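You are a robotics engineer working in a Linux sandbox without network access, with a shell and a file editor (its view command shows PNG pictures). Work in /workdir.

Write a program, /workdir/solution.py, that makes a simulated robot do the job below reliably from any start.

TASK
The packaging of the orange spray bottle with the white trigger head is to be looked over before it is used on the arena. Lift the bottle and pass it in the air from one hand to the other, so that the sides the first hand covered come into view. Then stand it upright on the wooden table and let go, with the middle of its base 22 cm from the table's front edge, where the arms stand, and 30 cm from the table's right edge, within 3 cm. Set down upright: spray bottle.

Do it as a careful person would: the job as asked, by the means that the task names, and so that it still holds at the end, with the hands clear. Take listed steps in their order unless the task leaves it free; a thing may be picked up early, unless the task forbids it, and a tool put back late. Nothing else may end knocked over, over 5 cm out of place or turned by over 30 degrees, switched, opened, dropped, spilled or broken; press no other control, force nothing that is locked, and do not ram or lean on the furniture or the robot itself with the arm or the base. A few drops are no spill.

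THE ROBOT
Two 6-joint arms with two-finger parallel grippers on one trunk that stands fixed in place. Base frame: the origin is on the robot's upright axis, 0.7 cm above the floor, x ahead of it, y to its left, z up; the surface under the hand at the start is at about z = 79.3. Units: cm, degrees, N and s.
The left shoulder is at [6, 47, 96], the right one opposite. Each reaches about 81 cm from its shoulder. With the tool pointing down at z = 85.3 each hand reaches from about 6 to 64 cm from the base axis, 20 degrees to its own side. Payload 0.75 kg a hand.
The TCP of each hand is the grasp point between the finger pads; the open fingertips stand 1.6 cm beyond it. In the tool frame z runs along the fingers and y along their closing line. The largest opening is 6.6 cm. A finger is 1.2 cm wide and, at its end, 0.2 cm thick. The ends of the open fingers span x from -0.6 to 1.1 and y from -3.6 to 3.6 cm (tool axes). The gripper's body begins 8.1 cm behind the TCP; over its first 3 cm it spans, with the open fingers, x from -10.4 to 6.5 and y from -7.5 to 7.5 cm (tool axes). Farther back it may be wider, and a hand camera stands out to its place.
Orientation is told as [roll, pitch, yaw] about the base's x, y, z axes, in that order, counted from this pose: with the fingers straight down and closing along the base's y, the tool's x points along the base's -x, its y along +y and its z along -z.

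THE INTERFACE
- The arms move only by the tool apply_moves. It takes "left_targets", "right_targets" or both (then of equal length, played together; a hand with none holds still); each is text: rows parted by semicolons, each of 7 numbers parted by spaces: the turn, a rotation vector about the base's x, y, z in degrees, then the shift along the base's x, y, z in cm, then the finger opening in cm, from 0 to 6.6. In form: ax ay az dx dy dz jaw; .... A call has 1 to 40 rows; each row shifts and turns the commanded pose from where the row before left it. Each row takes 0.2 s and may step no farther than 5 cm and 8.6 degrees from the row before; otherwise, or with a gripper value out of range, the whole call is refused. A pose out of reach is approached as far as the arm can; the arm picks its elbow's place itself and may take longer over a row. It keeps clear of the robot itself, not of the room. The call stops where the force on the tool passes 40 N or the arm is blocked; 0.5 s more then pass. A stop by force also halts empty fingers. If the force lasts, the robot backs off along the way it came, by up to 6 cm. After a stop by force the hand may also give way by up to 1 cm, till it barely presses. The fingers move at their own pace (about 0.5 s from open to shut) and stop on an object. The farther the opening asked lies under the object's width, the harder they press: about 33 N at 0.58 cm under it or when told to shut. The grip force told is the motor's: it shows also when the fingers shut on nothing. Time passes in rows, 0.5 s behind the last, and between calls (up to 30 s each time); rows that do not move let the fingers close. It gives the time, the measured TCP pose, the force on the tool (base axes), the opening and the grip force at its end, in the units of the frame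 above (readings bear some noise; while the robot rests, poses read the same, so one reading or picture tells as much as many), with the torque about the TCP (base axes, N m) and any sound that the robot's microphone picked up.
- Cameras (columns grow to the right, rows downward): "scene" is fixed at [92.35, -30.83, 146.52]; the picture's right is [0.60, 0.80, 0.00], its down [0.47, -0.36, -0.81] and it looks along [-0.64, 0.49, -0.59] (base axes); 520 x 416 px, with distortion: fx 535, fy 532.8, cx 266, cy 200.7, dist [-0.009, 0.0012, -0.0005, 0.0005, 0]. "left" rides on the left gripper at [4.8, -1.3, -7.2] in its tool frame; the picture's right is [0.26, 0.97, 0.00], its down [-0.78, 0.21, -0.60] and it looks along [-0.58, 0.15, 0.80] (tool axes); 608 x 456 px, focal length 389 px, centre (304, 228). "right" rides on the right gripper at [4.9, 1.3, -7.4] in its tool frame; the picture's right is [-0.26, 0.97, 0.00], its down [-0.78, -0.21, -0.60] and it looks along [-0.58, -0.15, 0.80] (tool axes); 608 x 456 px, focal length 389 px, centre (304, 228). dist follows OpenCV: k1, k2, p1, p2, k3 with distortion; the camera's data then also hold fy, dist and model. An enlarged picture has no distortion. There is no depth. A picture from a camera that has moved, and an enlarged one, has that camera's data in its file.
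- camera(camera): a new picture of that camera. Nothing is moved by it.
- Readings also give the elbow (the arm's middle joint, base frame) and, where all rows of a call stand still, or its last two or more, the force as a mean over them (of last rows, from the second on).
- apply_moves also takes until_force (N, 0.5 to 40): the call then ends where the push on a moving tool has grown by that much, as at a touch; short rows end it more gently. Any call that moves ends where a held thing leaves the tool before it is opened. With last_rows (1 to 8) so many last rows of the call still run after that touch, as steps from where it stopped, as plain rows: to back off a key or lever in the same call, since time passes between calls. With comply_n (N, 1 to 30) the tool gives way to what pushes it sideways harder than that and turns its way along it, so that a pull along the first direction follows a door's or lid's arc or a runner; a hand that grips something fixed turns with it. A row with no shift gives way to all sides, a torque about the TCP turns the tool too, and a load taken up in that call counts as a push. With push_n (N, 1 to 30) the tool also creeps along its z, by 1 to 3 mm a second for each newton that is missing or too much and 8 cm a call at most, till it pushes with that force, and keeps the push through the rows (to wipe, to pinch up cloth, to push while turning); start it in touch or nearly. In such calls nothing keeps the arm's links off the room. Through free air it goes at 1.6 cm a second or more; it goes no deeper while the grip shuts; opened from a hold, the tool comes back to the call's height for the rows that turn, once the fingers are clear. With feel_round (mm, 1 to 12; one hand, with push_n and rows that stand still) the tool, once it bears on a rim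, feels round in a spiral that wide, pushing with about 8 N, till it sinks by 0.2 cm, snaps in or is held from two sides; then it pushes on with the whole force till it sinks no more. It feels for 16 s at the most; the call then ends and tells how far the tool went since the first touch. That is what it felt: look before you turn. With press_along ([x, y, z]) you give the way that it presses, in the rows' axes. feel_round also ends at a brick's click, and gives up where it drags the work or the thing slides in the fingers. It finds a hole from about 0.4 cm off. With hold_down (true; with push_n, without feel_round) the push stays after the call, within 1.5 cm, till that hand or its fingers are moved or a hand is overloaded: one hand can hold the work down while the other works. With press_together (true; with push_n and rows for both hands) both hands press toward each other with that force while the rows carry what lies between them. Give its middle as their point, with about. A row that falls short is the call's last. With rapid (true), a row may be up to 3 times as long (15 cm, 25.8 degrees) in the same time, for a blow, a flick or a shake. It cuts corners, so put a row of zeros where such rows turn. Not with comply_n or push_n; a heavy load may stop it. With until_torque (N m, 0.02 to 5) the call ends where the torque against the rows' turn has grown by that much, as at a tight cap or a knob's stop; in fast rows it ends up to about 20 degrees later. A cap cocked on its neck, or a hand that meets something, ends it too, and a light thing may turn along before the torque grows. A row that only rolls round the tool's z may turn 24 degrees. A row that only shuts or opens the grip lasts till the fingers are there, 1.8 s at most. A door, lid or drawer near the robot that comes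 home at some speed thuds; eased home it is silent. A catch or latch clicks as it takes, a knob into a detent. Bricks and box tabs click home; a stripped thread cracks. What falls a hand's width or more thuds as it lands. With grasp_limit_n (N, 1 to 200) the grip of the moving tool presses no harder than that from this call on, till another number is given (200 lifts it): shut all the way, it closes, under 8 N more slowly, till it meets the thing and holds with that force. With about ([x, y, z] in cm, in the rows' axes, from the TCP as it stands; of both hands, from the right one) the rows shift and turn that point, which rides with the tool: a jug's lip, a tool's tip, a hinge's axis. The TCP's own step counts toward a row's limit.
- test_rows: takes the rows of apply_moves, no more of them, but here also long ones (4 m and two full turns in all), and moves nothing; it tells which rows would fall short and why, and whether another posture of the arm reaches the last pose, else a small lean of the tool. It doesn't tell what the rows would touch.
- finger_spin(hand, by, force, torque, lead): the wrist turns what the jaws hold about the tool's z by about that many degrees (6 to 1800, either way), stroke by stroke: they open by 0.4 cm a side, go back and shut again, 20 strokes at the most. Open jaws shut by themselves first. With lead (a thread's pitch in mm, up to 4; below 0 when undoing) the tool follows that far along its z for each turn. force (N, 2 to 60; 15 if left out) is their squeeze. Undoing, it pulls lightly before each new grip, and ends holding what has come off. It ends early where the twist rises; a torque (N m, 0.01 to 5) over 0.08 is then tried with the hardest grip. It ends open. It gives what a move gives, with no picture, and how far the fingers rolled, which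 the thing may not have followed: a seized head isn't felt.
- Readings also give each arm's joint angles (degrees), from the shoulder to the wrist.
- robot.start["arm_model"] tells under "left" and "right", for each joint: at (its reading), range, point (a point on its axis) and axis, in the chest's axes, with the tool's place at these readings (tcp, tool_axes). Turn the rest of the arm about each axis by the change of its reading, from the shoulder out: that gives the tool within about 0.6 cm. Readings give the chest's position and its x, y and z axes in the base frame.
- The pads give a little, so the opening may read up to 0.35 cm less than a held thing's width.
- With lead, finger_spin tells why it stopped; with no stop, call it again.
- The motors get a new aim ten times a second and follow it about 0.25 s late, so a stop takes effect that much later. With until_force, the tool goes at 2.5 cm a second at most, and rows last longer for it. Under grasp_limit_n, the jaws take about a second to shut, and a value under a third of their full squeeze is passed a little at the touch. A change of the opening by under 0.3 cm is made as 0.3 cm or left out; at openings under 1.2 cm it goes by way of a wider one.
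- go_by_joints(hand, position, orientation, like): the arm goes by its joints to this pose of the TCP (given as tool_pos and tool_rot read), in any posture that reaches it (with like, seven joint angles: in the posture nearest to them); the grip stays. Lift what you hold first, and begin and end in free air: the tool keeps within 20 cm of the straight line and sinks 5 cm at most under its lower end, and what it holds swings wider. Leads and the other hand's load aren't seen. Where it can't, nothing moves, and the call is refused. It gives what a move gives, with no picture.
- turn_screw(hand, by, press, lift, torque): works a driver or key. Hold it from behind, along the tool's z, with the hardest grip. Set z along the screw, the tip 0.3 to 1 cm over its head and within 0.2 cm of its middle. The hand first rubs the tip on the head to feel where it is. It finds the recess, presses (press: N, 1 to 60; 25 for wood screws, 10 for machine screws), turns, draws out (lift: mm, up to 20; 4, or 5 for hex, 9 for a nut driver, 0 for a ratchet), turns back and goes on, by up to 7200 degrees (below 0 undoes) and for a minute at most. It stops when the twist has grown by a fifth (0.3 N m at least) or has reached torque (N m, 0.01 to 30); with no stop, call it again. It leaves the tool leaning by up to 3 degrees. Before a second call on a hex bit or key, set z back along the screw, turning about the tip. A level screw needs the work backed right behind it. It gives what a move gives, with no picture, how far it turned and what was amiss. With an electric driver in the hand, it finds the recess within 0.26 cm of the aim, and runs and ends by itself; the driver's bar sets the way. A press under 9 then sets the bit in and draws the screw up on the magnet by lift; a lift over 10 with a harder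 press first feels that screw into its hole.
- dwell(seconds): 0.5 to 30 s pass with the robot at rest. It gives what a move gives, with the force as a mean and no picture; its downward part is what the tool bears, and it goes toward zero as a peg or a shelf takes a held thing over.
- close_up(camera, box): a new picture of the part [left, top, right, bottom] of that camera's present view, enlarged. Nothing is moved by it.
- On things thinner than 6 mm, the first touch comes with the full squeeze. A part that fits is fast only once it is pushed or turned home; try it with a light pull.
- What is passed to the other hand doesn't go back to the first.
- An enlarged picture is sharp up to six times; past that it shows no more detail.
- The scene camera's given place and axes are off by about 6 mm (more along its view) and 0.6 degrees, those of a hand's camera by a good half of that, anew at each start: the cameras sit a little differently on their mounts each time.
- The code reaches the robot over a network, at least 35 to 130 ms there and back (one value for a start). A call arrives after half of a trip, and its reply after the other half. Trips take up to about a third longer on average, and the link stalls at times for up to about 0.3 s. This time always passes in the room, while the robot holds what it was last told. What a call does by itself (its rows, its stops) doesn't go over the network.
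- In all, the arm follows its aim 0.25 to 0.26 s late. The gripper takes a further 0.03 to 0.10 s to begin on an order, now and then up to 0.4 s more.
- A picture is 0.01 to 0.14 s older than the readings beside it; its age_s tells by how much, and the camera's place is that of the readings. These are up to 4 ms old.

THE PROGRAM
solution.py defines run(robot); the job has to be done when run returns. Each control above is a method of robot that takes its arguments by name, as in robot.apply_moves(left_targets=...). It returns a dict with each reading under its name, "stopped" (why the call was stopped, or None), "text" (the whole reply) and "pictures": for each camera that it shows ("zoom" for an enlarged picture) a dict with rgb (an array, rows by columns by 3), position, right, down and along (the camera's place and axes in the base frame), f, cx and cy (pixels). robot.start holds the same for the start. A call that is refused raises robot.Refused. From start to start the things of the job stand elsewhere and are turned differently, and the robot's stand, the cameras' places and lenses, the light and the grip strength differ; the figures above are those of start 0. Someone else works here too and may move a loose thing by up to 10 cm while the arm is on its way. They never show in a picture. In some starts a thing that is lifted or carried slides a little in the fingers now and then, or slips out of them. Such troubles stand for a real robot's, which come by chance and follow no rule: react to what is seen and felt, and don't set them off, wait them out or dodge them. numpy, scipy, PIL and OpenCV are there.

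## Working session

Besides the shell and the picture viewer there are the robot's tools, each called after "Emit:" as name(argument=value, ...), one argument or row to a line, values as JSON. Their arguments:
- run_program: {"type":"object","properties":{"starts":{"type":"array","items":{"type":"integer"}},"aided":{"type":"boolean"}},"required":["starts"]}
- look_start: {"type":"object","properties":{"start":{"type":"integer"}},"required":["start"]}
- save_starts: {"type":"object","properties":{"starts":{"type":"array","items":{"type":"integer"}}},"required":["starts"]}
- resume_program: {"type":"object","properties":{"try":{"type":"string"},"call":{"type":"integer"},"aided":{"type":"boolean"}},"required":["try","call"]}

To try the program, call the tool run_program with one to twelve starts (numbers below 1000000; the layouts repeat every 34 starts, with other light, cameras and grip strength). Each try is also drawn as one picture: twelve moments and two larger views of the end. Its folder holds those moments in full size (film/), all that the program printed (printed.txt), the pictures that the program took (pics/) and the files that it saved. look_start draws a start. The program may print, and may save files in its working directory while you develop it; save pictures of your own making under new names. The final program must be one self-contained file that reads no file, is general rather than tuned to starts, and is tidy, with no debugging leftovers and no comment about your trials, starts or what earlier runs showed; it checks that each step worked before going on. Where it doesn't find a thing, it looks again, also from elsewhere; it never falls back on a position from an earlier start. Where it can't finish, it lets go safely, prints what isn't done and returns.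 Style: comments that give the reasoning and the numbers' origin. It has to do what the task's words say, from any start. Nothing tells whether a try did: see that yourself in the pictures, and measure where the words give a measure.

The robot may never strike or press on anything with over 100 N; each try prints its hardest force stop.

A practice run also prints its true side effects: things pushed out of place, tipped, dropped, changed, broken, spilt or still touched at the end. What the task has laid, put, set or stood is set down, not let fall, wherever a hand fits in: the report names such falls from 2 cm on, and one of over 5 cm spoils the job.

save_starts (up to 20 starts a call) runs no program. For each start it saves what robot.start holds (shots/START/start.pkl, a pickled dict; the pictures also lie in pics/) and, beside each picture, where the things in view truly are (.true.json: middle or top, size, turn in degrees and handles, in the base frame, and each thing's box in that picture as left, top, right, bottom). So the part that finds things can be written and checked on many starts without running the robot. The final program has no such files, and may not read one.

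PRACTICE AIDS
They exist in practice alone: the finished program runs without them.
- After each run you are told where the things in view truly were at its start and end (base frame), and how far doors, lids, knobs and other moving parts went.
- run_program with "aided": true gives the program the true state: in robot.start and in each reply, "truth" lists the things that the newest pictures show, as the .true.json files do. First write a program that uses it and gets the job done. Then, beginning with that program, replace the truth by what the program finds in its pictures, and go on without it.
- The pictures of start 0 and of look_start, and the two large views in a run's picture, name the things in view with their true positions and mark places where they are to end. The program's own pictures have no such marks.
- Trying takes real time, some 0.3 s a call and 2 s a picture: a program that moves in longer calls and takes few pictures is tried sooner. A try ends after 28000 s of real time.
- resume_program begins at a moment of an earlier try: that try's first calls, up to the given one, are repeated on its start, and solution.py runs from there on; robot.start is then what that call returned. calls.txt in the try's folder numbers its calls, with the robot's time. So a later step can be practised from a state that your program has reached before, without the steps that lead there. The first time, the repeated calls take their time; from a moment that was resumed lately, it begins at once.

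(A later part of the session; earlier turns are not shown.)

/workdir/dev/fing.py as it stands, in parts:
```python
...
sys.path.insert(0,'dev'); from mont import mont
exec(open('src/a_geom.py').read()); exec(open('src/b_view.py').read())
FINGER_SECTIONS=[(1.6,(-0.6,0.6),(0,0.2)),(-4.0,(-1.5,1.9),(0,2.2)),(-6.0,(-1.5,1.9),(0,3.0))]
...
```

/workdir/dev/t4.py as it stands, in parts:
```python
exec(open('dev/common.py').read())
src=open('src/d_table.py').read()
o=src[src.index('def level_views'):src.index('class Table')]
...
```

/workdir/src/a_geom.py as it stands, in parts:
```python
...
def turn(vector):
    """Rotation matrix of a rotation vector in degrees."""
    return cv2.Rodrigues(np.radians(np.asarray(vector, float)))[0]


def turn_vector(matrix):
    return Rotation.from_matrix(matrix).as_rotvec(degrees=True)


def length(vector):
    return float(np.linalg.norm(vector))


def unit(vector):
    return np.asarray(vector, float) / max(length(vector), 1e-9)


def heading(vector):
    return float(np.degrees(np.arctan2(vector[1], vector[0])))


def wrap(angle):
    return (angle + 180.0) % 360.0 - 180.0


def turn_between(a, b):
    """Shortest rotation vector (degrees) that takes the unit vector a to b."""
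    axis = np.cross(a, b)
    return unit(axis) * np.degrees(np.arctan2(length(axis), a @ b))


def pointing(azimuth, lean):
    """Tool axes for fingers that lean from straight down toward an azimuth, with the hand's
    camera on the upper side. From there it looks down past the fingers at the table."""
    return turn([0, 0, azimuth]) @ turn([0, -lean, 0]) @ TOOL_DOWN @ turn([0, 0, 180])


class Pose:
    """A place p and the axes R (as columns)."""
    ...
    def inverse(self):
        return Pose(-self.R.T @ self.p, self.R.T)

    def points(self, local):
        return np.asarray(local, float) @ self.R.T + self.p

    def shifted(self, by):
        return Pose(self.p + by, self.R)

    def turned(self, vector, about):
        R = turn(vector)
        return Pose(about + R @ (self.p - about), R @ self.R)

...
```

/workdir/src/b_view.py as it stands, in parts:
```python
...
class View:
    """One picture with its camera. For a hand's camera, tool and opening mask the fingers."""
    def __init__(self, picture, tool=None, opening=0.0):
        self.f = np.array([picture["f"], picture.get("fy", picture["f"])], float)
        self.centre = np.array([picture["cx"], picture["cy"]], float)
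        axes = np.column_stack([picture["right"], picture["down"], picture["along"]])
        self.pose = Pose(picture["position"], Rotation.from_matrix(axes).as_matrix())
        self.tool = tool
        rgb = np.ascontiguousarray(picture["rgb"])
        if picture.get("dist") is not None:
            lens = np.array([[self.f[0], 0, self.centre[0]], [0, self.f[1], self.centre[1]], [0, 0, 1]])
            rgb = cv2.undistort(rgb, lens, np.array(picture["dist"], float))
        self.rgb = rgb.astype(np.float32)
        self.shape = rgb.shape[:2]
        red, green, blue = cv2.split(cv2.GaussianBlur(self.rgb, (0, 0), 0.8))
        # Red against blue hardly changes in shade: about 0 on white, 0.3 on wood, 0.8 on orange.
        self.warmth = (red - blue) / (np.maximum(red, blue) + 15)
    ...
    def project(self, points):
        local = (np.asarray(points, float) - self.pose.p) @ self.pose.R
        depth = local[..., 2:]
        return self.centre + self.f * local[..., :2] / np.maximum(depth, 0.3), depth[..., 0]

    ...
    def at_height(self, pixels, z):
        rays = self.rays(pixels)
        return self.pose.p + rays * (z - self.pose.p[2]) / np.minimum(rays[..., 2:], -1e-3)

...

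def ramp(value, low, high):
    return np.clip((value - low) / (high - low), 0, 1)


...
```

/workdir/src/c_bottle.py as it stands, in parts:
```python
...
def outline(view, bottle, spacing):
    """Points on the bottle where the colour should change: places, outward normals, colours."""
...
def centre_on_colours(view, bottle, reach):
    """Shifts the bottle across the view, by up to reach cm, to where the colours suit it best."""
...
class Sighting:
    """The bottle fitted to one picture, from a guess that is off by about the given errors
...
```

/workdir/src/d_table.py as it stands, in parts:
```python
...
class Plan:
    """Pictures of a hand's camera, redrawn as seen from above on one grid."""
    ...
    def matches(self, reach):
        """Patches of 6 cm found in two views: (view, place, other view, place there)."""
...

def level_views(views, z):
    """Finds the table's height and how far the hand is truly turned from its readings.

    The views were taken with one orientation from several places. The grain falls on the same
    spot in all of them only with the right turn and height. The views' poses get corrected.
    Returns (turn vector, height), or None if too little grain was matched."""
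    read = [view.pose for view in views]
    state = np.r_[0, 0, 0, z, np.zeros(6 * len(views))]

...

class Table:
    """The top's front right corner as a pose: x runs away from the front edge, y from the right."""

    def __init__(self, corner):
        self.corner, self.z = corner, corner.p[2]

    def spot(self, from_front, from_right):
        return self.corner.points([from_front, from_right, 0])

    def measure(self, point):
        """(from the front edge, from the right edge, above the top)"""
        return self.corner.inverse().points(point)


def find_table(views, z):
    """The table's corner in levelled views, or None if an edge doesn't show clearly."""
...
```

```bash
cd /workdir; python3 - <<'E'
s=open('src/d_table.py').read()
a=s.index('def level_views'); b=s.index('class Table')
s=s[:a]+'''def calibrate(arms, views, z):
    """Finds the arms' joint offsets and the table's height from views of the wood's grain.

    Only with the right offsets and height does the grain fall on the same spot in all views.
    Arms and views get corrected. Returns the height, or None if too little was matched."""
    size = 9 * len(arms)
    # The wrist's joints are off the most; a camera sits some millimetres off its given place.
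    # What the offsets don't explain (sag, play) is left to each view: 0.3 degrees and 0.1 cm.
    errors = np.r_[np.tile([1.5, 1, 1, 4, 2.5, 4] + [0.25] * 3, len(arms)),
                   np.tile([0.3] * 3 + [0.1] * 3, len(views)), 2.0]

    def apply(state):
        for arm, own in zip(arms, state[:size].reshape(-1, 9)):
            arm.offsets, arm.mount = own[:6], own[6:]
        for view, own in zip(views, state[size:-1].reshape(-1, 6)):
            view.correct()
            view.pose = view.pose.turned(own[:3], view.pose.p).shifted(own[3:])

    state = np.r_[np.concatenate([np.r_[arm.offsets, arm.mount] for arm in arms]),
                  np.zeros(6 * len(views) + 1)]
    # Views of like orientation lie within 2.5 cm of each other at once. The others come within
    # that reach when the first round has told the offsets roughly.
    for reach in (2.5, 2.5, 0.8):
        apply(state)
        found = Plan(views, z + state[-1]).matches(reach)
        if len(found) < 40:
            return None
        owner = np.array([(a, b) for a, _, b, _ in found])
        pixels = np.array([[views[k].project(np.r_[place, z + state[-1]])[0]
                            for k, place in ((a, p), (b, q))] for a, p, b, q in found])

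        def apart(state):
            apply(state)
            spots = np.zeros(pixels.shape)
            for k, view in enumerate(views):
                spots[owner == k] = view.at_height(pixels[owner == k], z + state[-1])[:, :2]
            return spots[:, 0] - spots[:, 1]

        def misfit(state, weight):
            # Pointing down as at the start, the fingertips are right within some millimetres.
            return np.r_[(apart(state) * weight[:, None]).ravel(), state / errors,
                         np.concatenate([arm.error_at_start() / 0.5 for arm in arms])]

        for noise in reach * np.array([0.4, 0.2, 0.1, 0.05]):      # false matches fade out
            weight = 1 / (noise * (1 + (apart(state) ** 2).sum(1) / (2 * noise) ** 2))
            state = least_squares(misfit, state, args=(weight,), x_scale=errors, max_nfev=4).x
    calibrate.info = (state, owner, np.linalg.norm(apart(state), axis=1))
    apply(state)
    return z + state[-1]


'''+s[b:]
open('src/d_table.py','w').write(s)

s=open('src/b_view.py').read()
s=s.replace('''        self.tool = tool
''','')
s=s.replace('''def ramp(''','''class HandView(View):
    """A hand camera's picture. Its pose is the one that the arm's calibration gives."""

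    def __init__(self, picture, arm):
        super().__init__(picture, arm.read, arm.width)
        self.arm, self.joints, self.read = arm, arm.joints, arm.read
        self.on_tool = arm.read.inverse() @ self.pose
        self.correct()

    def correct(self):
        self.pose = self.arm.correction(self.joints) @ self.read @ self.on_tool.shifted(self.arm.mount)


def ramp(''')
open('src/b_view.py','w').write(s)
E
cat > src/e_arm.py <<'E'
# ---------------------------------------------------------------- the arms

class Arm:
    """An arm's last readings, its kinematics, and how far it truly is from its readings."""

    def __init__(self, side, start):
        self.side = side
        model = start["arm_model"][side]
        chest = Pose(start["chest position"], np.array(start["chest axes"]).T)
        self.real = [k for k, axis in enumerate(model["axis"]) if length(axis) > 0.5]
        self.home = np.array(model["at"])[self.real]
        self.limits = np.array(model["range"])[self.real]
        self.axes = np.array([unit(chest.R @ model["axis"][k]) for k in self.real])
        self.pivots = chest.points(model["point"])[self.real]
        self.tool = chest @ Pose(model["tcp"], Rotation.from_matrix(np.array(model["tool_axes"]).T).as_matrix())
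        self.offsets, self.mount = np.zeros(6), np.zeros(3)
        self.jaw = OPEN
        self.held = None          # the bottle's pose in the tool frame, while this hand has it
        self.update(start)

    def update(self, reply):
        rot = Rotation.from_euler("xyz", reply[self.side + "_tool_rot"], degrees=True)
        self.read = Pose(reply[self.side + "_tool_pos"], rot.as_matrix() @ TOOL_DOWN)
        self.joints = np.array(reply[self.side + "_joint angles"])[self.real]
        self.width = reply[self.side + "_gripper_width"]

    def forward(self, joints):
        """The tool's pose, and each joint's axis and a point on it."""
        link, axes, pivots = Pose(np.zeros(3), np.eye(3)), [], []
        for axis, pivot, angle in zip(self.axes, self.pivots, joints - self.home):
            axes.append(link.R @ axis)
            pivots.append(link.points(pivot))
            link = link.turned(axes[-1] * angle, pivots[-1])
        return link @ self.tool, np.array(axes), np.array(pivots)

    def correction(self, joints):
        return self.forward(joints + self.offsets)[0] @ self.forward(joints)[0].inverse()

    def error_at_start(self):
        return self.forward(self.home + self.offsets)[0].p - self.tool.p

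    @property
    def pose(self):
        return self.correction(self.joints) @ self.read

    def solve(self, goal, joints=None):
        """Follows the straight way to goal. Returns the joint readings there and whether the
        arm gets there."""
        joints = (self.joints if joints is None else joints) + self.offsets
        begin = self.forward(joints)[0]
        shift, swing = goal.p - begin.p, turn_vector(goal.R @ begin.R.T)
        count = int(max(length(shift) / 4, length(swing) / 6)) + 1
        for share in np.r_[np.repeat(np.arange(1, count + 1) / count, 2), np.ones(8)]:
            tool, axes, pivots = self.forward(joints)
            # The turn is weighted by the hand's length of 20 cm; damping calms a stretched arm.
            miss = np.r_[begin.p + share * shift - tool.p,
                         20 * np.radians(turn_vector(turn(share * swing) @ begin.R @ tool.R.T))]
            J = np.vstack([np.cross(axes, tool.p - pivots).T, 20 * axes.T])
            step = np.degrees(J.T @ np.linalg.solve(J @ J.T + np.eye(6), miss))
            joints = np.clip(joints + step / max(1, abs(step).max() / 20), *self.limits.T)
        return joints - self.offsets, length(miss) < 0.3

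    def slack(self, joints):
        """How far (degrees) a posture is from a joint's stop, a straight elbow or a straight wrist."""
        return min((joints - self.limits[:, 0]).min(), (self.limits[:, 1] - joints).min(),
                   joints[2] - 20, abs(joints[4]) - 5)


E
cat > src/f_job.py <<'E'
# ---------------------------------------------------------------- the job

OPEN = 6.6
FROM_FRONT, FROM_RIGHT = 22.0, 30.0
TABLE_GUESS = 80.0
HIGH = 33.0
LIFT = 6.5
HEAD_GRIP = np.array([0.3, 0.0, 20.6])
NECK_GRIP = np.array([0.2, 0.0, 15.0])


class Trouble(Exception):
    """A step did not work out; the job looks at things anew."""


def standing(place, yaw):
    return Pose(place, turn([0, 0, yaw]))


def search(view, table):
    count, labels, stats, centres = cv2.connectedComponentsWithStats(view.orange.astype(np.uint8))
    best = None
    for k in 1 + np.argsort(-stats[1:, cv2.CC_STAT_AREA])[:4]:
        if stats[k, cv2.CC_STAT_AREA] < 80:
            break
        place = view.at_height(centres[k], table.z + BELLY[2]) - BELLY
        for yaw in range(0, 360, 45):
            guess = standing(place, yaw)
            seen = Sighting(view, guess, (8, 8, 1.0), (2, 2, 30), centre_on_colours(view, guess, 5))
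            if seen.edges > 40 and (best is None or seen.match * seen.cover > best.match * best.cover):
                best = seen
    return best


class Job:
    def __init__(self, robot):
        self.robot = robot
        self.left, self.right = self.arms = [Arm(side, robot.start) for side in ("left", "right")]
        self.table = None

    def play(self, rows, **options):
        texts = {arm.side + "_targets": "; ".join(" ".join("%.4f" % x for x in (*row, arm.jaw)) for row in own)
                 for arm, own in rows.items()}
        reply = self.robot.apply_moves(**texts, **options)
        for arm in self.arms:
            arm.update(reply)
        self.reply = reply
        return reply

    def move(self, goals, step=3.0, **options):
        ways = {}
        for arm, goal in goals.items():
            aim = arm.correction(arm.solve(goal)[0]).inverse() @ goal
            ways[arm] = np.r_[turn_vector(aim.R @ arm.read.R.T), aim.p - arm.read.p]
        count = max(int(max(length(way[3:]) / step, length(way[:3]) / (2.2 * step))) + 1 for way in ways.values())
        shares = np.ones(count) if count < 3 else np.r_[0.5, np.ones(min(count, 38) - 1), 0.5]
        shares = np.r_[shares / shares.sum(), 0]
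        return self.play({arm: np.outer(shares, way) for arm, way in ways.items()}, **options)

    def settle(self, arm, goal, step=3.0, within=0.25):
        for _ in range(5):
            self.move({arm: goal}, step)
            if length(arm.pose.p - goal.p) < within and length(turn_vector(arm.pose.R @ goal.R.T)) < 5 * within:
                break

    def set_jaw(self, arm, opening):
        arm.jaw = opening
        self.play({arm: np.zeros((3, 6))})

    def picture(self, arm=None):
        if arm is None:
            return View(self.robot.camera(camera="scene")["pictures"]["scene"])
        return HandView(self.robot.camera(camera=arm.side)["pictures"][arm.side], arm)

    def look(self, arm, guess, place_error, turn_error):
        view = self.picture(arm)
        tries = [Sighting(view, guess, place_error, turn_error, begin)
                 for begin in (guess, centre_on_colours(view, guess, 2 * np.max(place_error)))]
        return max(tries, key=lambda seen: seen.match * seen.cover)

    def survey(self):
        z = TABLE_GUESS + HIGH
        self.move({arm: Pose([*arm.pose.p[:2], z], arm.pose.R) for arm in self.arms})
        views = []
        for left, right in (((32, 42, 35), (34, -20, 35)), ((44, 34, 35), (33, -31, 35)), ((34, 26, 35), (36, -41, 35)),
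                            ((44, 18, 45), (46, -33, 35)), ((38, 26, 60), (44, -26, 55))):
            self.move({self.left: Pose([*left[:2], z], pointing(-90, left[2])),
                       self.right: Pose([*right[:2], z - 2], pointing(90, right[2]))})
            views += [self.picture(arm) for arm in self.arms]
        for place in ((44, -32, 24), (40, -20, 24)):
            self.move({self.right: Pose(np.add(place, TABLE_GUESS * UP), pointing(90, 85))})
            views.append(self.picture(self.right))
        z = calibrate(self.arms, views, TABLE_GUESS)
        self.views = views
        self.table = find_table([view for view in views if view.arm is self.right][:5], z)

    def run(self):
        left, right = self.arms
        self.survey()
        bottle = search(self.picture(), self.table).pose
        yaw = heading(bottle.R[:, 0])
        bottle = standing([*bottle.p[:2], self.table.z], yaw)
        for lean in (40, 50, 60, 70, 80):
            grip = Pose(HEAD_GRIP, pointing(180, lean))
            joints, ok = left.solve((bottle @ grip).shifted(LIFT * UP))
            if ok and left.slack(joints) > 25:
                break
        for back in ((8, 0, 12), (2.5, 0, 5), (0, 0, 0)):
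            self.settle(left, bottle @ grip.shifted(back), within=0.25 + 0.1 * back[2])
            bottle = self.look(left, bottle, 2.5, (3, 3, 10)).pose
        self.settle(left, bottle @ grip)
        self.set_jaw(left, 0)
        left.held = left.pose.inverse() @ self.look(left, bottle, 0.5, 3).pose
        self.move({left: left.pose.shifted(LIFT * UP)}, 1.5)
        left.held = left.pose.inverse() @ self.look(left, left.pose @ left.held, 0.7, 4).pose
        place = self.table.spot(15, self.table.measure([40, 8, 0])[1]) + LIFT * UP
        self.settle(left, standing(place, 90) @ left.held.inverse(), 2.0, 0.6)
        left.held = left.pose.inverse() @ self.look(left, left.pose @ left.held, 0.7, 4).pose
        bottle = left.pose @ left.held
        grip = Pose(NECK_GRIP, pointing(0, 85))
        for back in ((-13, 0, 5), (-5, 0, 2), (0, 0, 0)):
            self.settle(right, bottle @ grip.shifted(back), within=0.25 + 0.1 * back[2])
            bottle = self.look(right, bottle, 2.0, 5).pose
        self.settle(right, bottle @ grip)
        self.set_jaw(right, 0)
        self.picture()
        self.set_jaw(left, OPEN)
        self.move({left: left.pose.shifted(bottle.R @ [6, 0, 8])})
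        self.look(left, bottle, 2.0, 5)
        right.held = right.pose.inverse() @ self.look(right, bottle, 0.7, 4).pose
        goal = standing(self.table.spot(FROM_FRONT, FROM_RIGHT), 85)
        for height in (5, 2):
            self.settle(right, goal.shifted(height * UP) @ right.held.inverse(), 2.0, 0.4)
            right.held = right.pose.inverse() @ self.look(right, right.pose @ right.held, 0.7, 4).pose
        for _ in range(8):
            self.play({right: np.array([[0, 0, 0, 0, 0, -0.25]] * 2 + [[0] * 6] * 2)})
        self.look(right, right.pose @ right.held, 0.7, 4)
        self.set_jaw(right, OPEN)
        self.move({right: right.pose.shifted(goal.R @ [-7, 0, 0.5])}, 1.5)
        self.move({right: right.pose.shifted(goal.R @ [-6, 0, 7])})
        self.look(right, goal, 2, 5)
        self.picture()


def run(robot):
    Job(robot).run()
E
cat > dev/debug.py <<'E'


# ======== dev instrumentation (not in the final program)
import pickle as _pk, time as _t, traceback as _tb
np.set_printoptions(suppress=True, precision=1, linewidth=220)
_F = open('log.txt', 'w'); _S = dict(n=0, truth=None, pics=[], calls=0, raw=None)
def _log(*a): _F.write(' '.join(map(str, a)) + '\n'); _F.flush()
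def _tr():
    b = [t for t in _S['truth'] or [] if t['name'] == 'small spray bottle']
    if not b: return ''
    b = b[0]; n = turn([0, 0, b.get('yaw', 0) + 180])[:, 0]
    return 'TRUE mid %s foot %.1f yaw %.0f tilt %s' % (np.array(b['centre']) - .8 * n, b['foot_top_z'][0], wrap(b.get('yaw', 0) + 180), b.get('tilt'))
def _ps(p): return 'mid %s foot %.1f yaw %.0f tilt %s' % (p.points([0, 0, 11.25]), p.p[2], heading(p.R[:, 0]), turn_between(UP, p.R[:, 2])[:2])
class _R:
    def __init__(s, r): s.r = r; s.start = r.start; s.Refused = r.Refused
    def __getattr__(s, k):
        def f(**kw):
            o = getattr(s.r, k)(**kw); _S['calls'] += 1
            _S['truth'] = o.get('truth', _S['truth'])
            if k == 'camera': _S['raw'] = o['pictures'][kw['camera']]; _S['cam'] = kw['camera']
            if k == 'apply_moves':
                _S['last'] = {a: b for a, b in o.items() if a not in ('text', 'truth', 'pictures')}
                for h in ('left', 'right'):
                    if h + '_targets' in kw:
                        rows = np.array([r.split() for r in kw[h + '_targets'].split(';')], float)
                        _log('#%d %.0fs' % (_S['calls'], o['time_s']), h[0], len(rows), rows[:, 3:6].sum(0), '->', np.array(o[h + '_tool_pos']), 'F', np.round(o.get(h + '_mean force', o[h + '_contact_force'])), 'w', o[h + '_gripper_width'], o[h + '_finger_force'], o['stopped'] or '', *[str(v) for a, v in o.items() if 'sound' in a or 'heard' in a])
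            return o
        return f
def _wrap(name, after):
    old = getattr(Job, name)
    def new(self, *a, **k):
        o = old(self, *a, **k); after(self, o, *a); return o
    setattr(Job, name, new)
def _pic(self, v, arm=None):
    _S['pics'].append((_S['calls'], _S['cam'], _S['raw'], _S.get('last'), _S['truth'], arm and (arm.offsets.copy(), arm.mount.copy())))
def _draw(s, tag):
    v = s.view; im = v.rgb[..., ::-1].astype('u1').copy()
    for u in v.project(s.pose.points(outline(v, s.pose, 3)[0]))[0]: cv2.circle(im, tuple(np.round(u * 8).astype(int)), 6, (0, 255, 0), -1, shift=3)
    cv2.imwrite('fit_%03d_%s.jpg' % (_S['calls'], tag), im)
def _look(self, s, arm, guess, *a):
    _S.setdefault('looks', []).append((_S['calls'], guess.p, guess.R, a))
    if s is None: return _log('  look', _S['calls'], _S['cam'], 'NONE', _tr())
    _log('  look', _S['calls'], _S['cam'], s.edges, '%.2f %.2f' % (s.match, s.cover), _ps(s.pose), 'tcp', (s.pose.inverse() @ arm.pose).p if arm else '', '|', _tr()); _draw(s, _S['cam'])
def _survey(self, o, *a):
    st, ow, d = calibrate.info
    _log('survey', st[:9], st[9:18], 'n', np.bincount(ow[d < .15].ravel()), 'of', len(d), 'edges', np.round(find_table.info[0].ravel(), 2).tolist())
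    _log('GOAL', np.round(self.table.spot(22, 30), 2).tolist(), 'yaw %.1f' % heading(self.table.corner.R[:, 0])); _S['table'] = (self.table.corner.p, self.table.corner.R)
_wrap('picture', _pic); _wrap('look', _look); _wrap('survey', _survey)
_run = run
def run(robot):
    try: _run(_R(robot))
    except Exception: _log(_tb.format_exc()); raise
    finally: _pk.dump({k: _S.get(k) for k in ('pics', 'looks', 'table')} | {'start': robot.start}, open('log.pkl', 'wb'))
E
cat > dev/build.sh <<'E'
#!/bin/bash
cd /workdir; cat src/*.py > solution.py; [ "$1" = final ] || cat dev/debug.py $2 >> solution.py; python3 -m py_compile solution.py
E
chmod +x dev/build.sh; dev/build.sh
```

```text
(no output)
```

Emit:
run_program(
  starts=[15],
  aided=true,
)

```text
start 15: the program crashed; ended at 19 s after 20 calls; force stops 0; side effects: none; picture: runs/008_start15/film.png
truly, at the start (base frame, cm): small spray bottle middle [36.9, 13.5, 90.8], turned -84.0 degrees; table front strip top [36.6, 38.3, 79.6], turned -84.0 degrees; small spray bottle trigger middle [36.6, 16.5, 97.6], turned to -0.0 degrees (shut 0.0, open 20.0); blue armour brick middle [58.3, 27.9, 83.7], turned 16.0 degrees; white flipper toy robot rear wheels middle [58.7, 28.0, 80.7], turned to -0.0 degrees (shut 0.0, open 360.0); trophy cup middle [60.9, -4.5, 84.8], turned -94.0 degrees; white flipper toy robot middle [62.2, 29.0, 81.5], turned 16.0 degrees; grey scoop of the white robot middle [63.9, 29.4, 82.0], turned to -0.0 degrees (shut 0.0, open 70.0); red score dial middle [63.9, -17.0, 81.3], turned to 0.0 degrees (shut 0.0, open 200.0); blue score dial middle [64.8, -26.1, 81.3], turned to 0.0 degrees (shut 0.0, open 200.0)
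truly, at the end (base frame, cm): small spray bottle middle [36.9, 13.5, 90.8], turned -84.0 degrees; small spray bottle trigger middle [36.6, 16.5, 97.6], turned to -0.0 degrees (shut 0.0, open 20.0); trophy cup middle [60.9, -4.5, 84.8], turned -94.0 degrees; red score dial middle [63.9, -17.0, 81.3], turned to 0.0 degrees (shut 0.0, open 200.0); blue score dial middle [64.8, -26.1, 81.3], turned to 0.0 degrees (shut 0.0, open 200.0); blue armour brick middle [58.3, 27.9, 83.7], turned 16.0 degrees; white flipper toy robot rear wheels middle [58.7, 28.0, 80.7], turned to -0.0 degrees (shut 0.0, open 360.0); white flipper toy robot middle [62.2, 29.0, 81.5], turned 16.0 degrees; grey scoop of the white robot middle [63.9, 29.4, 82.0], turned to -0.0 degrees (shut 0.0, open 70.0); white flipper toy robot front wheels middle [62.9, 29.1, 80.7], turned to -0.0 degrees (shut 0.0, open 360.0)
truly, parts that move: small spray bottle trigger turns from 0 (shut) to 20 (open) degrees: -0 at the start, -0 to -0 on the way, -0 at the end; white flipper toy robot rear wheels turns from 0 (shut) to 360 (open) degrees: -0 at the start, -0 to -0 on the way, -0 at the end; grey scoop of the white robot turns from 0 (shut) to 70 (open) degrees: -0 at the start, -0 to -0 on the way, -0 at the end; red score dial turns from 0 (shut) to 200 (open) degrees: 0 at the start, 0 to 0 on the way, 0 at the end; blue score dial turns from 0 (shut) to 200 (open) degrees: 0 at the start, 0 to 0 on the way, 0 at the end; white flipper toy robot front wheels turns from 0 (shut) to 360 (open) degrees: -0 at the start, -0 to -0 on the way, -0 at the end
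Traceback (most recent call last):
  File "solution.py", line 759, in run
    try: _run(_R(robot))
         ~~~~^^^^^^^^^^^
  File "solution.py", line 708, in run
    Job(robot).run()
    ~~~~~~~~~~~~~~^^
  File "solution.py", line 661, in run
    self.survey()
    ~~~~~~~~~~~^^
  File "solution.py", line 740, in new
    o = old(self, *a, **k); after(self, o, *a); return o
                            ~~~~~^^^^^^^^^^^^^
  File "solution.py", line 755, in _survey
    _log('GOAL', np.round(self.table.spot(22, 30), 2).tolist(), 'yaw %.1f' % heading(self.table.corner.R[:, 0])); _S['table'] = (self.table.corner.p, self.table.corner.R)
                          ^^^^^^^^^^^^^^^
AttributeError: 'NoneType' object has no attribute 'spot'
```

```bash
cd /workdir && ls && cat runs/008_start15/log.txt | head -50 && wc -l src/*.py dev/*.py && cat dev/build.sh
```

```text
__pycache__
dev
pics
runs
shots
solution.py
src
start0
#1 2s l 6 [0.  0.  9.1] -> [ 35.6  22.1 113.2] F [-14.  11. -13.] w 6.6 0.1 
#1 2s r 6 [ 0.   0.  11.7] -> [ 33.4 -11.7 113.3] F [-14. -17. -15.] w 6.6 0.1 
#2 6s l 17 [-3.6 19.9 -0.3] -> [ 32.3  42.2 112.8] F [13.  1.  5.] w 6.6 0.0 
#2 6s r 17 [ 0.6 -8.3 -2.3] -> [ 34.1 -19.9 110.3] F [13.  8.  6.] w 6.6 0.1 
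#5 8s l 7 [11.7 -8.2  0.2] -> [ 43.4  34.1 113. ] F [-14.   2.  -7.] w 6.6 0.1 
#5 8s r 7 [ -1.1 -11.1   0.7] -> [ 33.3 -31.1 111.3] F [11.  4.  4.] w 6.6 0.1 
#8 10s l 7 [-9.4 -8.1  0. ] -> [ 34.8  25.8 112.5] F [13. -3.  8.] w 6.6 0.0 
#8 10s r 7 [ 2.7 -9.9 -0.3] -> [ 35.4 -41.  111.5] F [-10.   3.  -8.] w 6.6 0.1 
#11 12s l 7 [ 9.2 -7.8  0.5] -> [ 43.4  18.3 113.2] F [-14.   7.  -7.] w 6.6 0.2 
#11 12s r 7 [10.6  8.  -0.5] -> [ 45.9 -33.1 110.8] F [-15.  -2.  -7.] w 6.6 0.1 
#14 14s l 6 [-5.4  7.7 -0.2] -> [ 38.6  25.6 112.8] F [15. -5.  4.] w 6.6 0.2 
#14 14s r 6 [-1.9  7.1  0.2] -> [ 44.6 -26.  110.2] F [16.  0.  5.] w 6.6 0.0 
#17 17s r 7 [-0.6 -6.  -6.2] -> [ 43.6 -31.9 105.2] F [0. 1. 4.] w 6.6 0.1 
#19 19s r 7 [-3.6 11.9 -1.2] -> [ 40.1 -20.  102.9] F [13.  1. -5.] w 6.6 0.1 
survey [-0.5  0.   0.3  1.1  1.4  0.4  0.3 -0.   0.2] [ 2.3  1.2 -1.6 -5.   0.4  2.8 -0.3  0.1 -0. ] n [ 93  77 119  78 101  32  77  66 101 108  44  32] of 660 edges [0.18, 1.44, 0.22, 0.06]
Traceback (most recent call last):
  File "solution.py", line 759, in run
    try: _run(_R(robot))
         ~~~~^^^^^^^^^^^
  File "solution.py", line 708, in run
    Job(robot).run()
    ~~~~~~~~~~~~~~^^
  File "solution.py", line 661, in run
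    self.survey()
    ~~~~~~~~~~~^^
  File "solution.py", line 740, in new
    o = old(self, *a, **k); after(self, o, *a); return o
                            ~~~~~^^^^^^^^^^^^^
  File "solution.py", line 755, in _survey
    _log('GOAL', np.round(self.table.spot(22, 30), 2).tolist(), 'yaw %.1f' % heading(self.table.corner.R[:, 0])); _S['table'] = (self.table.corner.p, self.table.corner.R)
                          ^^^^^^^^^^^^^^^
AttributeError: 'NoneType' object has no attribute 'spot'

   76 src/a_geom.py
   93 src/b_view.py
  164 src/c_bottle.py
  161 src/d_table.py
   68 src/e_arm.py
  146 src/f_job.py
   55 dev/base.py
   16 dev/camerr.py
    9 dev/col.py
   28 dev/common.py
   53 dev/debug.py
   10 dev/e1.py
   31 dev/e2.py
   36 dev/e3.py
   15 dev/fing.py
   39 dev/fitmodel.py
   20 dev/k1.py
   16 dev/mont.py
   19 dev/rect.py
   17 dev/t1.py
   13 dev/t2.py
   11 dev/t3.py
   12 dev/t4.py
   10 dev/t5.py
   16 dev/t6.py
   18 dev/t7.py
   13 dev/tab.py
 1165 total
#!/bin/bash
cd /workdir; cat src/*.py > solution.py; [ "$1" = final ] || cat dev/debug.py $2 >> solution.py; python3 -m py_compile solution.py
```

```bash
cd /workdir && cat src/a_geom.py src/b_view.py src/c_bottle.py
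```

```text
from itertools import combinations

import cv2
import numpy as np
from scipy.optimize import least_squares
from scipy.spatial.transform import Rotation

# ---------------------------------------------------------------- geometry

UP = np.array([0.0, 0.0, 1.0])
TOOL_DOWN = np.diag([-1.0, 1.0, -1.0])   # the tool's axes at roll = pitch = yaw = 0


def turn(vector):
    """Rotation matrix of a rotation vector in degrees."""
    return cv2.Rodrigues(np.radians(np.asarray(vector, float)))[0]


def turn_vector(matrix):
    return Rotation.from_matrix(matrix).as_rotvec(degrees=True)


def length(vector):
    return float(np.linalg.norm(vector))


def unit(vector):
    return np.asarray(vector, float) / max(length(vector), 1e-9)


def heading(vector):
    return float(np.degrees(np.arctan2(vector[1], vector[0])))


def wrap(angle):
    return (angle + 180.0) % 360.0 - 180.0


def turn_between(a, b):
    """Shortest rotation vector (degrees) that takes the unit vector a to b."""
    axis = np.cross(a, b)
    return unit(axis) * np.degrees(np.arctan2(length(axis), a @ b))


def pointing(azimuth, lean):
    """Tool axes for fingers that lean from straight down toward an azimuth, with the hand's
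    camera on the upper side. From there it looks down past the fingers at the table."""
    return turn([0, 0, azimuth]) @ turn([0, -lean, 0]) @ TOOL_DOWN @ turn([0, 0, 180])


class Pose:
    """A place p and the axes R (as columns)."""

    def __init__(self, p, R):
        self.p, self.R = np.array(p, float), np.array(R, float)

    def __matmul__(self, other):
        return Pose(self.p + self.R @ other.p, self.R @ other.R)

    def inverse(self):
        return Pose(-self.R.T @ self.p, self.R.T)

    def points(self, local):
        return np.asarray(local, float) @ self.R.T + self.p

    def shifted(self, by):
        return Pose(self.p + by, self.R)

    def turned(self, vector, about):
        R = turn(vector)
        return Pose(about + R @ (self.p - about), R @ self.R)

    def tilt(self):
        return length(turn_between(self.R[:, 2], UP))


# ---------------------------------------------------------------- pictures

# A finger as (z, x range, y range from its inner face) in the tool frame, with 0.4 cm to spare
# all round because the camera sits that much off its given place.
FINGER_SECTIONS = ((1.9, (-1.0, 1.0), (-0.4, 0.6)), (-6.0, (-1.8, 2.1), (-0.4, 3.4)))


class View:
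    """One picture with its camera. For a hand's camera, tool and opening mask the fingers."""

    def __init__(self, picture, tool=None, opening=0.0):
        self.f = np.array([picture["f"], picture.get("fy", picture["f"])], float)
        self.centre = np.array([picture["cx"], picture["cy"]], float)
        axes = np.column_stack([picture["right"], picture["down"], picture["along"]])
        self.pose = Pose(picture["position"], Rotation.from_matrix(axes).as_matrix())
        rgb = np.ascontiguousarray(picture["rgb"])
        if picture.get("dist") is not None:
            lens = np.array([[self.f[0], 0, self.centre[0]], [0, self.f[1], self.centre[1]], [0, 0, 1]])
            rgb = cv2.undistort(rgb, lens, np.array(picture["dist"], float))
        self.rgb = rgb.astype(np.float32)
        self.shape = rgb.shape[:2]
        red, green, blue = cv2.split(cv2.GaussianBlur(self.rgb, (0, 0), 0.8))
        # Red against blue hardly changes in shade: about 0 on white, 0.3 on wood, 0.8 on orange.
        self.warmth = (red - blue) / (np.maximum(red, blue) + 15)
        hue = (green - blue) / np.maximum(red - blue, 1)        # 0 is red, 1 is yellow
        # In glare the red is clipped and orange shows as pale yellow; it still counts as orange.
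        glare = ramp(red, 240, 252) * ramp(hue, 0.5, 0.65) * ramp(red - blue, 35, 60)
        self.warmth = np.maximum(self.warmth, np.where(glare > 0, 0.65 * glare, -1))
        hue[glare > 0.5] = 0.6
        self.whiteness = 0.35 * np.log(blue + 20) - self.warmth
        self.free = np.ones(self.shape, np.uint8)
        self.free[[0, 1, -2, -1], :] = self.free[:, [0, 1, -2, -1]] = 0
        if tool is not None:
            for side in (-1, 1):
                corners = [(x, side * (opening / 2 + y), z)
                           for z, xs, ys in FINGER_SECTIONS for x in xs for y in ys]
                fill(self.free, self.hull(tool.points(corners))[0], 0)
        self.free = self.free > 0
        # The colour cast differs between cameras, so the wood in the picture sets the limits.
        wood = self.free & (self.warmth > 0.1) & (self.warmth < 0.5) & (red > 45)
        level = np.median(self.warmth[wood]) if wood.any() else 0.3
        light = np.median(blue[wood]) if wood.any() else 80.0
        self.orange = (self.warmth > 0.4 + 0.45 * level) & (hue > 0.17) & (hue < 0.85) & (red > 45)
        self.white = (self.warmth < level - 0.1) & (blue > min(1.25 * light, 200))

    def project(self, points):
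        local = (np.asarray(points, float) - self.pose.p) @ self.pose.R
        depth = local[..., 2:]
        return self.centre + self.f * local[..., :2] / np.maximum(depth, 0.3), depth[..., 0]

    def rays(self, pixels):
        flat = (np.asarray(pixels, float) - self.centre) / self.f
        return np.concatenate([flat, np.ones_like(flat[..., :1])], -1) @ self.pose.R.T

    def at_height(self, pixels, z):
        rays = self.rays(pixels)
        return self.pose.p + rays * (z - self.pose.p[2]) / np.minimum(rays[..., 2:], -1e-3)

    def hull(self, points):
        """Outline of a convex body in the picture, and which of its points form it."""
        pixels = self.project(points)[0]
        order = cv2.convexHull(pixels.astype(np.float32), returnPoints=False)[:, 0]
        return pixels[order], order


class HandView(View):
    """A hand camera's picture. Its pose is the one that the arm's calibration gives."""

    def __init__(self, picture, arm):
        super().__init__(picture, arm.read, arm.width)
        self.arm, self.joints, self.read = arm, arm.joints, arm.read
        self.on_tool = arm.read.inverse() @ self.pose
        self.correct()

    def correct(self):
        self.pose = self.arm.correction(self.joints) @ self.read @ self.on_tool.shifted(self.arm.mount)


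def ramp(value, low, high):
    return np.clip((value - low) / (high - low), 0, 1)


def fill(image, polygon, value):
    cv2.fillConvexPoly(image, np.round(polygon * 8).astype(np.int32), value, shift=3)


def sample(image, pixels, smooth=True):
    pixels = np.asarray(pixels, np.float32)
    values = cv2.remap(image.astype(np.float32, copy=False), pixels[..., 0], pixels[..., 1],
                       cv2.INTER_LINEAR if smooth else cv2.INTER_NEAREST)
    return values.reshape(pixels.shape[:-1] + image.shape[2:])


# ---------------------------------------------------------------- the bottle

# Its frame: the origin in the middle of the base, x toward the nozzle, z up.
# The sizes (cm) were measured in pictures of it. Each part is convex.

def rings(*sections):
    """Points of level rings, each given as (height, half width, half thickness, squareness)."""
    angle = np.linspace(0, 2 * np.pi, 24, endpoint=False)
    circle = np.column_stack([np.cos(angle), np.sin(angle)])
    return np.vstack([np.column_stack([np.sign(circle) * abs(circle) ** (2 / square) * (a, b),
                                       np.full(24, z)]) for z, a, b, square in sections])


def slab(half, bevel, *profile):
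    """Points of a flat part with bevelled edges, from its profile in (x, z)."""
    outer = np.array(profile, float)
    sides = np.array([unit(side) for side in np.roll(outer, -1, 0) - outer])
    inward = np.column_stack([sides[:, 1], -sides[:, 0]])
    inner = outer + bevel * np.array([unit(way) for way in inward + np.roll(inward, 1, 0)])
    return np.array([(x, sign * y, z) for sign in (-1, 1)
                     for y, ring in ((half - bevel, outer), (half, inner)) for x, z in ring])


ORANGE, WHITE = 1, 2
PARTS = (
    (ORANGE, rings((0, 3.2, 2.0, 2.7), (0.8, 4.03, 2.5, 2.7), (8.2, 4.0, 2.52, 2.7),    # body
                   (9.5, 3.55, 2.25, 2.6), (13, 1.77, 1.6, 2.1))),
    (ORANGE, rings((13, 1.77, 1.6, 2.1), (14.1, 1.3, 1.3, 2))),                         # shoulder
    (ORANGE, rings((14.1, 1.3, 1.3, 2), (16.4, 1.3, 1.3, 2))),                          # neck
    (ORANGE, rings((16.4, 1.62, 1.62, 2), (18.15, 1.62, 1.62, 2))),                     # collar
    (ORANGE, rings((18.15, 1.0, 1.0, 2), (19.3, 1.0, 1.0, 2))),                         # stem
    (ORANGE, slab(0.7, 0.1, (3.1, 19.9), (3.85, 20.1), (4.5, 17.5), (3.8, 17.6))),      # trigger
    (ORANGE, slab(0.7, 0.1, (3.8, 17.6), (4.5, 17.5), (4.2, 15.7), (3.7, 15.7))),
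    (ORANGE, slab(0.8, 0.15, (4.25, 20.6), (4.25, 22.1), (5.6, 22.1), (5.6, 20.6))),    # nozzle
    (WHITE, slab(1.18, 0.2, (-3.85, 18.6), (-3.3, 20.8), (-2.75, 21.8), (-2.2, 22.15),  # head
                 (4.0, 22.5), (4.25, 22.2), (4.25, 20.35), (1.0, 19.4), (-3.4, 18.25))),
)
MIDDLE = np.array([0.0, 0.0, 11.0])
BELLY = np.array([0.0, 0.0, 8.0])        # about the middle of all that is orange


def draw_bottle(view, bottle):
    """The picture's pixels labelled with the part that should show there (0: none)."""
    labels = np.zeros(view.shape, np.uint8)
    hulls = [view.hull(bottle.points(points)) for _, points in PARTS]
    eye = (bottle.inverse() @ view.pose).p
    distances = [length(eye - np.clip(eye, points.min(0), points.max(0))) for _, points in PARTS]
    for k in np.argsort(distances)[::-1]:
        fill(labels, hulls[k][0], int(k) + 1)
    return labels, hulls


def colours_of(labels):
    return np.array([0] + [colour for colour, _ in PARTS], np.uint8)[labels]


def outline(view, bottle, spacing):
    """Points on the bottle where the colour should change: places, outward normals, colours."""
    labels, hulls = draw_bottle(view, bottle)
    places, normals, parts = [], [], []
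    for k, (pixels, order) in enumerate(hulls):
        pixels, corners = np.vstack([pixels, pixels[:1]]), PARTS[k][1][np.r_[order, order[0]]]
        sides = np.diff(pixels, axis=0)
        sizes = np.maximum(np.linalg.norm(sides, axis=1), 1e-6)
        ends = np.r_[0, np.cumsum(sizes)]
        steps = np.arange(spacing / 2, ends[-1], spacing)
        side = np.searchsorted(ends, steps) - 1
        share = ((steps - ends[side]) / sizes[side])[:, None]
        places.append(corners[side] * (1 - share) + corners[side + 1] * share)
        normals.append(np.column_stack([sides[side, 1], -sides[side, 0]]) / sizes[side, None])
        parts.append(np.full(len(steps), k + 1))
    places, normals, parts = np.vstack(places), np.vstack(normals), np.concatenate(parts)
    pixels, depth = view.project(bottle.points(places))
    keep = (depth > 1) & (pixels > 4).all(1) & (pixels < np.array(view.shape[::-1]) - 5).all(1)
    places, normals, parts, pixels = places[keep], normals[keep], parts[keep], pixels[keep]

    def at(image, offset):
        columns, rows = np.round(pixels + offset * normals).astype(int).T
        return image[rows, columns]

    colours = colours_of(parts)
    keep = (at(labels, -1.5) == parts) & (colours_of(at(labels, 2.0)) != colours) & at(view.free, 0)
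    return places[keep], normals[keep], colours[keep]


def find_edges(view, pixels, normals, colours, reach):
    """For each outline point, how far along its normal the colour really ends, if it does."""
    steps = np.arange(-reach - 3, reach + 4)
    lines = pixels[:, None] + steps[None, :, None] * normals[:, None]
    orange = (colours == ORANGE)[:, None]
    value = np.where(orange, sample(view.warmth, lines), sample(view.whiteness, lines))
    inside = np.where(orange, sample(view.orange, lines), sample(view.white, lines)) > 0.5
    free = sample(view.free, lines) > 0.99
    drop = value[:, 1:-5] + value[:, 2:-4] - value[:, 4:-2] - value[:, 5:-1]
    usable = (inside[:, :-6] | inside[:, 1:-5]) & free[:, :-6] & free[:, 6:] & (drop > 0.16)
    # Any clear edge is as good as another, so among those the nearest wins.
    peak = (drop >= np.roll(drop, 1, 1)) & (drop >= np.roll(drop, -1, 1))
    peak[:, [0, -1]] = False
    merit = np.minimum(drop, 0.5) * (usable & peak) * (1 - 0.5 * abs(steps[3:-3]) / reach)
    best, row = np.clip(merit.argmax(1), 1, 2 * reach - 1), np.arange(len(pixels))
    before, top, after = (drop[row, best + k] for k in (-1, 0, 1))
    fine = np.clip(0.5 * (after - before) / np.maximum(2 * top - before - after, 1e-3), -0.5, 0.5)
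    return best - reach + fine, merit.max(1) > 0


def centre_on_colours(view, bottle, reach):
    """Shifts the bottle across the view, by up to reach cm, to where the colours suit it best."""
    depth = max(view.project(bottle.points(MIDDLE))[1], 8.0)
    pad = int(min(reach * view.f[0] / depth, 200) / 3) + 1
    colours = colours_of(draw_bottle(view, bottle)[0])
    score = 0
    for colour, seen in ((ORANGE, view.orange), (WHITE, view.white)):
        inner = (colours == colour)[::3, ::3].astype(np.float32)
        rim = cv2.dilate(inner, np.ones((7, 7))) - inner
        seen = np.pad((view.free * (seen - 0.3))[::3, ::3].astype(np.float32), pad)
        score = score + cv2.matchTemplate(seen, inner - 0.7 * rim, cv2.TM_CCORR)
    across = np.linspace(-1, 1, 2 * pad + 1) ** 2
    score = np.maximum(score, 1e-3) * (1 - 0.1 * (across + across[:, None]))
    shift = 3.0 * (np.array(np.unravel_index(score.argmax(), score.shape))[::-1] - pad)
    return bottle.shifted(view.pose.R[:, :2] @ (shift / view.f * depth))


class Sighting:
    """The bottle fitted to one picture, from a guess that is off by about the given errors
    (cm along x, y, z and degrees about them). The guess settles what the picture can't tell."""

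    def __init__(self, view, guess, place_error, turn_error, begin=None):
        self.view, self.pose = view, begin or guess
        self.edges = self.match = self.cover = 0.0
        errors = np.r_[np.broadcast_to(place_error, 3), np.broadcast_to(turn_error, 3)]
        scale = view.f[0] / max(length(self.pose.points(MIDDLE) - view.pose.p), 12.0)  # px per cm
        for reach in (1.2, 1.2, 0.9, 0.7, 0.5, 0.4, 0.3, 0.3):                         # cm
            places, normals, colours = outline(view, self.pose, max(2.0, 0.25 * scale))
            if len(places) < 20:
                return
            pixels = view.project(self.pose.points(places))[0]
            offset, found = find_edges(view, pixels, normals, colours, max(3, int(reach * scale)))
            targets = pixels + offset[:, None] * normals
            for _ in range(3):
                miss = self.improve(places, normals, targets, found, guess, errors,
                                    max(0.7, 0.3 * reach * scale))
        good = found & (abs(miss) < max(1.5, 0.2 * scale))
        self.edges, self.match = int(good.sum()), float(good.mean())
        colours = colours_of(draw_bottle(view, self.pose)[0]) * view.free
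        agree = (colours == ORANGE) & view.orange | (colours == WHITE) & view.white
        self.cover = float(agree.sum() / max((colours > 0).sum(), 1))

    def improve(self, places, normals, targets, found, guess, errors, noise):
        """One Gauss-Newton step, in which edges far from the outline count for little."""
        view, pivot, points = self.view, self.pose.points(MIDDLE), self.pose.points(places)
        pixels, depth = view.project(points)
        miss = ((targets - pixels) * normals).sum(1)
        slope = np.column_stack([normals * view.f, -((pixels - view.centre) * normals).sum(1)])
        slope = slope / np.maximum(depth, 0.3)[:, None] @ view.pose.R.T
        J = np.column_stack([slope, np.radians(np.cross(points - pivot, slope))])
        # Neighbouring points share their errors, so about five of them count as one.
        weight = found / (1 + (miss / noise) ** 2) ** 2 / (5 * noise ** 2)
        off = np.r_[pivot - guess.points(MIDDLE), turn_vector(self.pose.R @ guess.R.T)]
        step = np.linalg.solve(J.T * weight @ J + np.diag(errors ** -2.0),
                               J.T @ (weight * miss) - off / errors ** 2)
        self.pose = self.pose.turned(step[3:], pivot).shifted(step[:3])
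        return miss - J @ step
```

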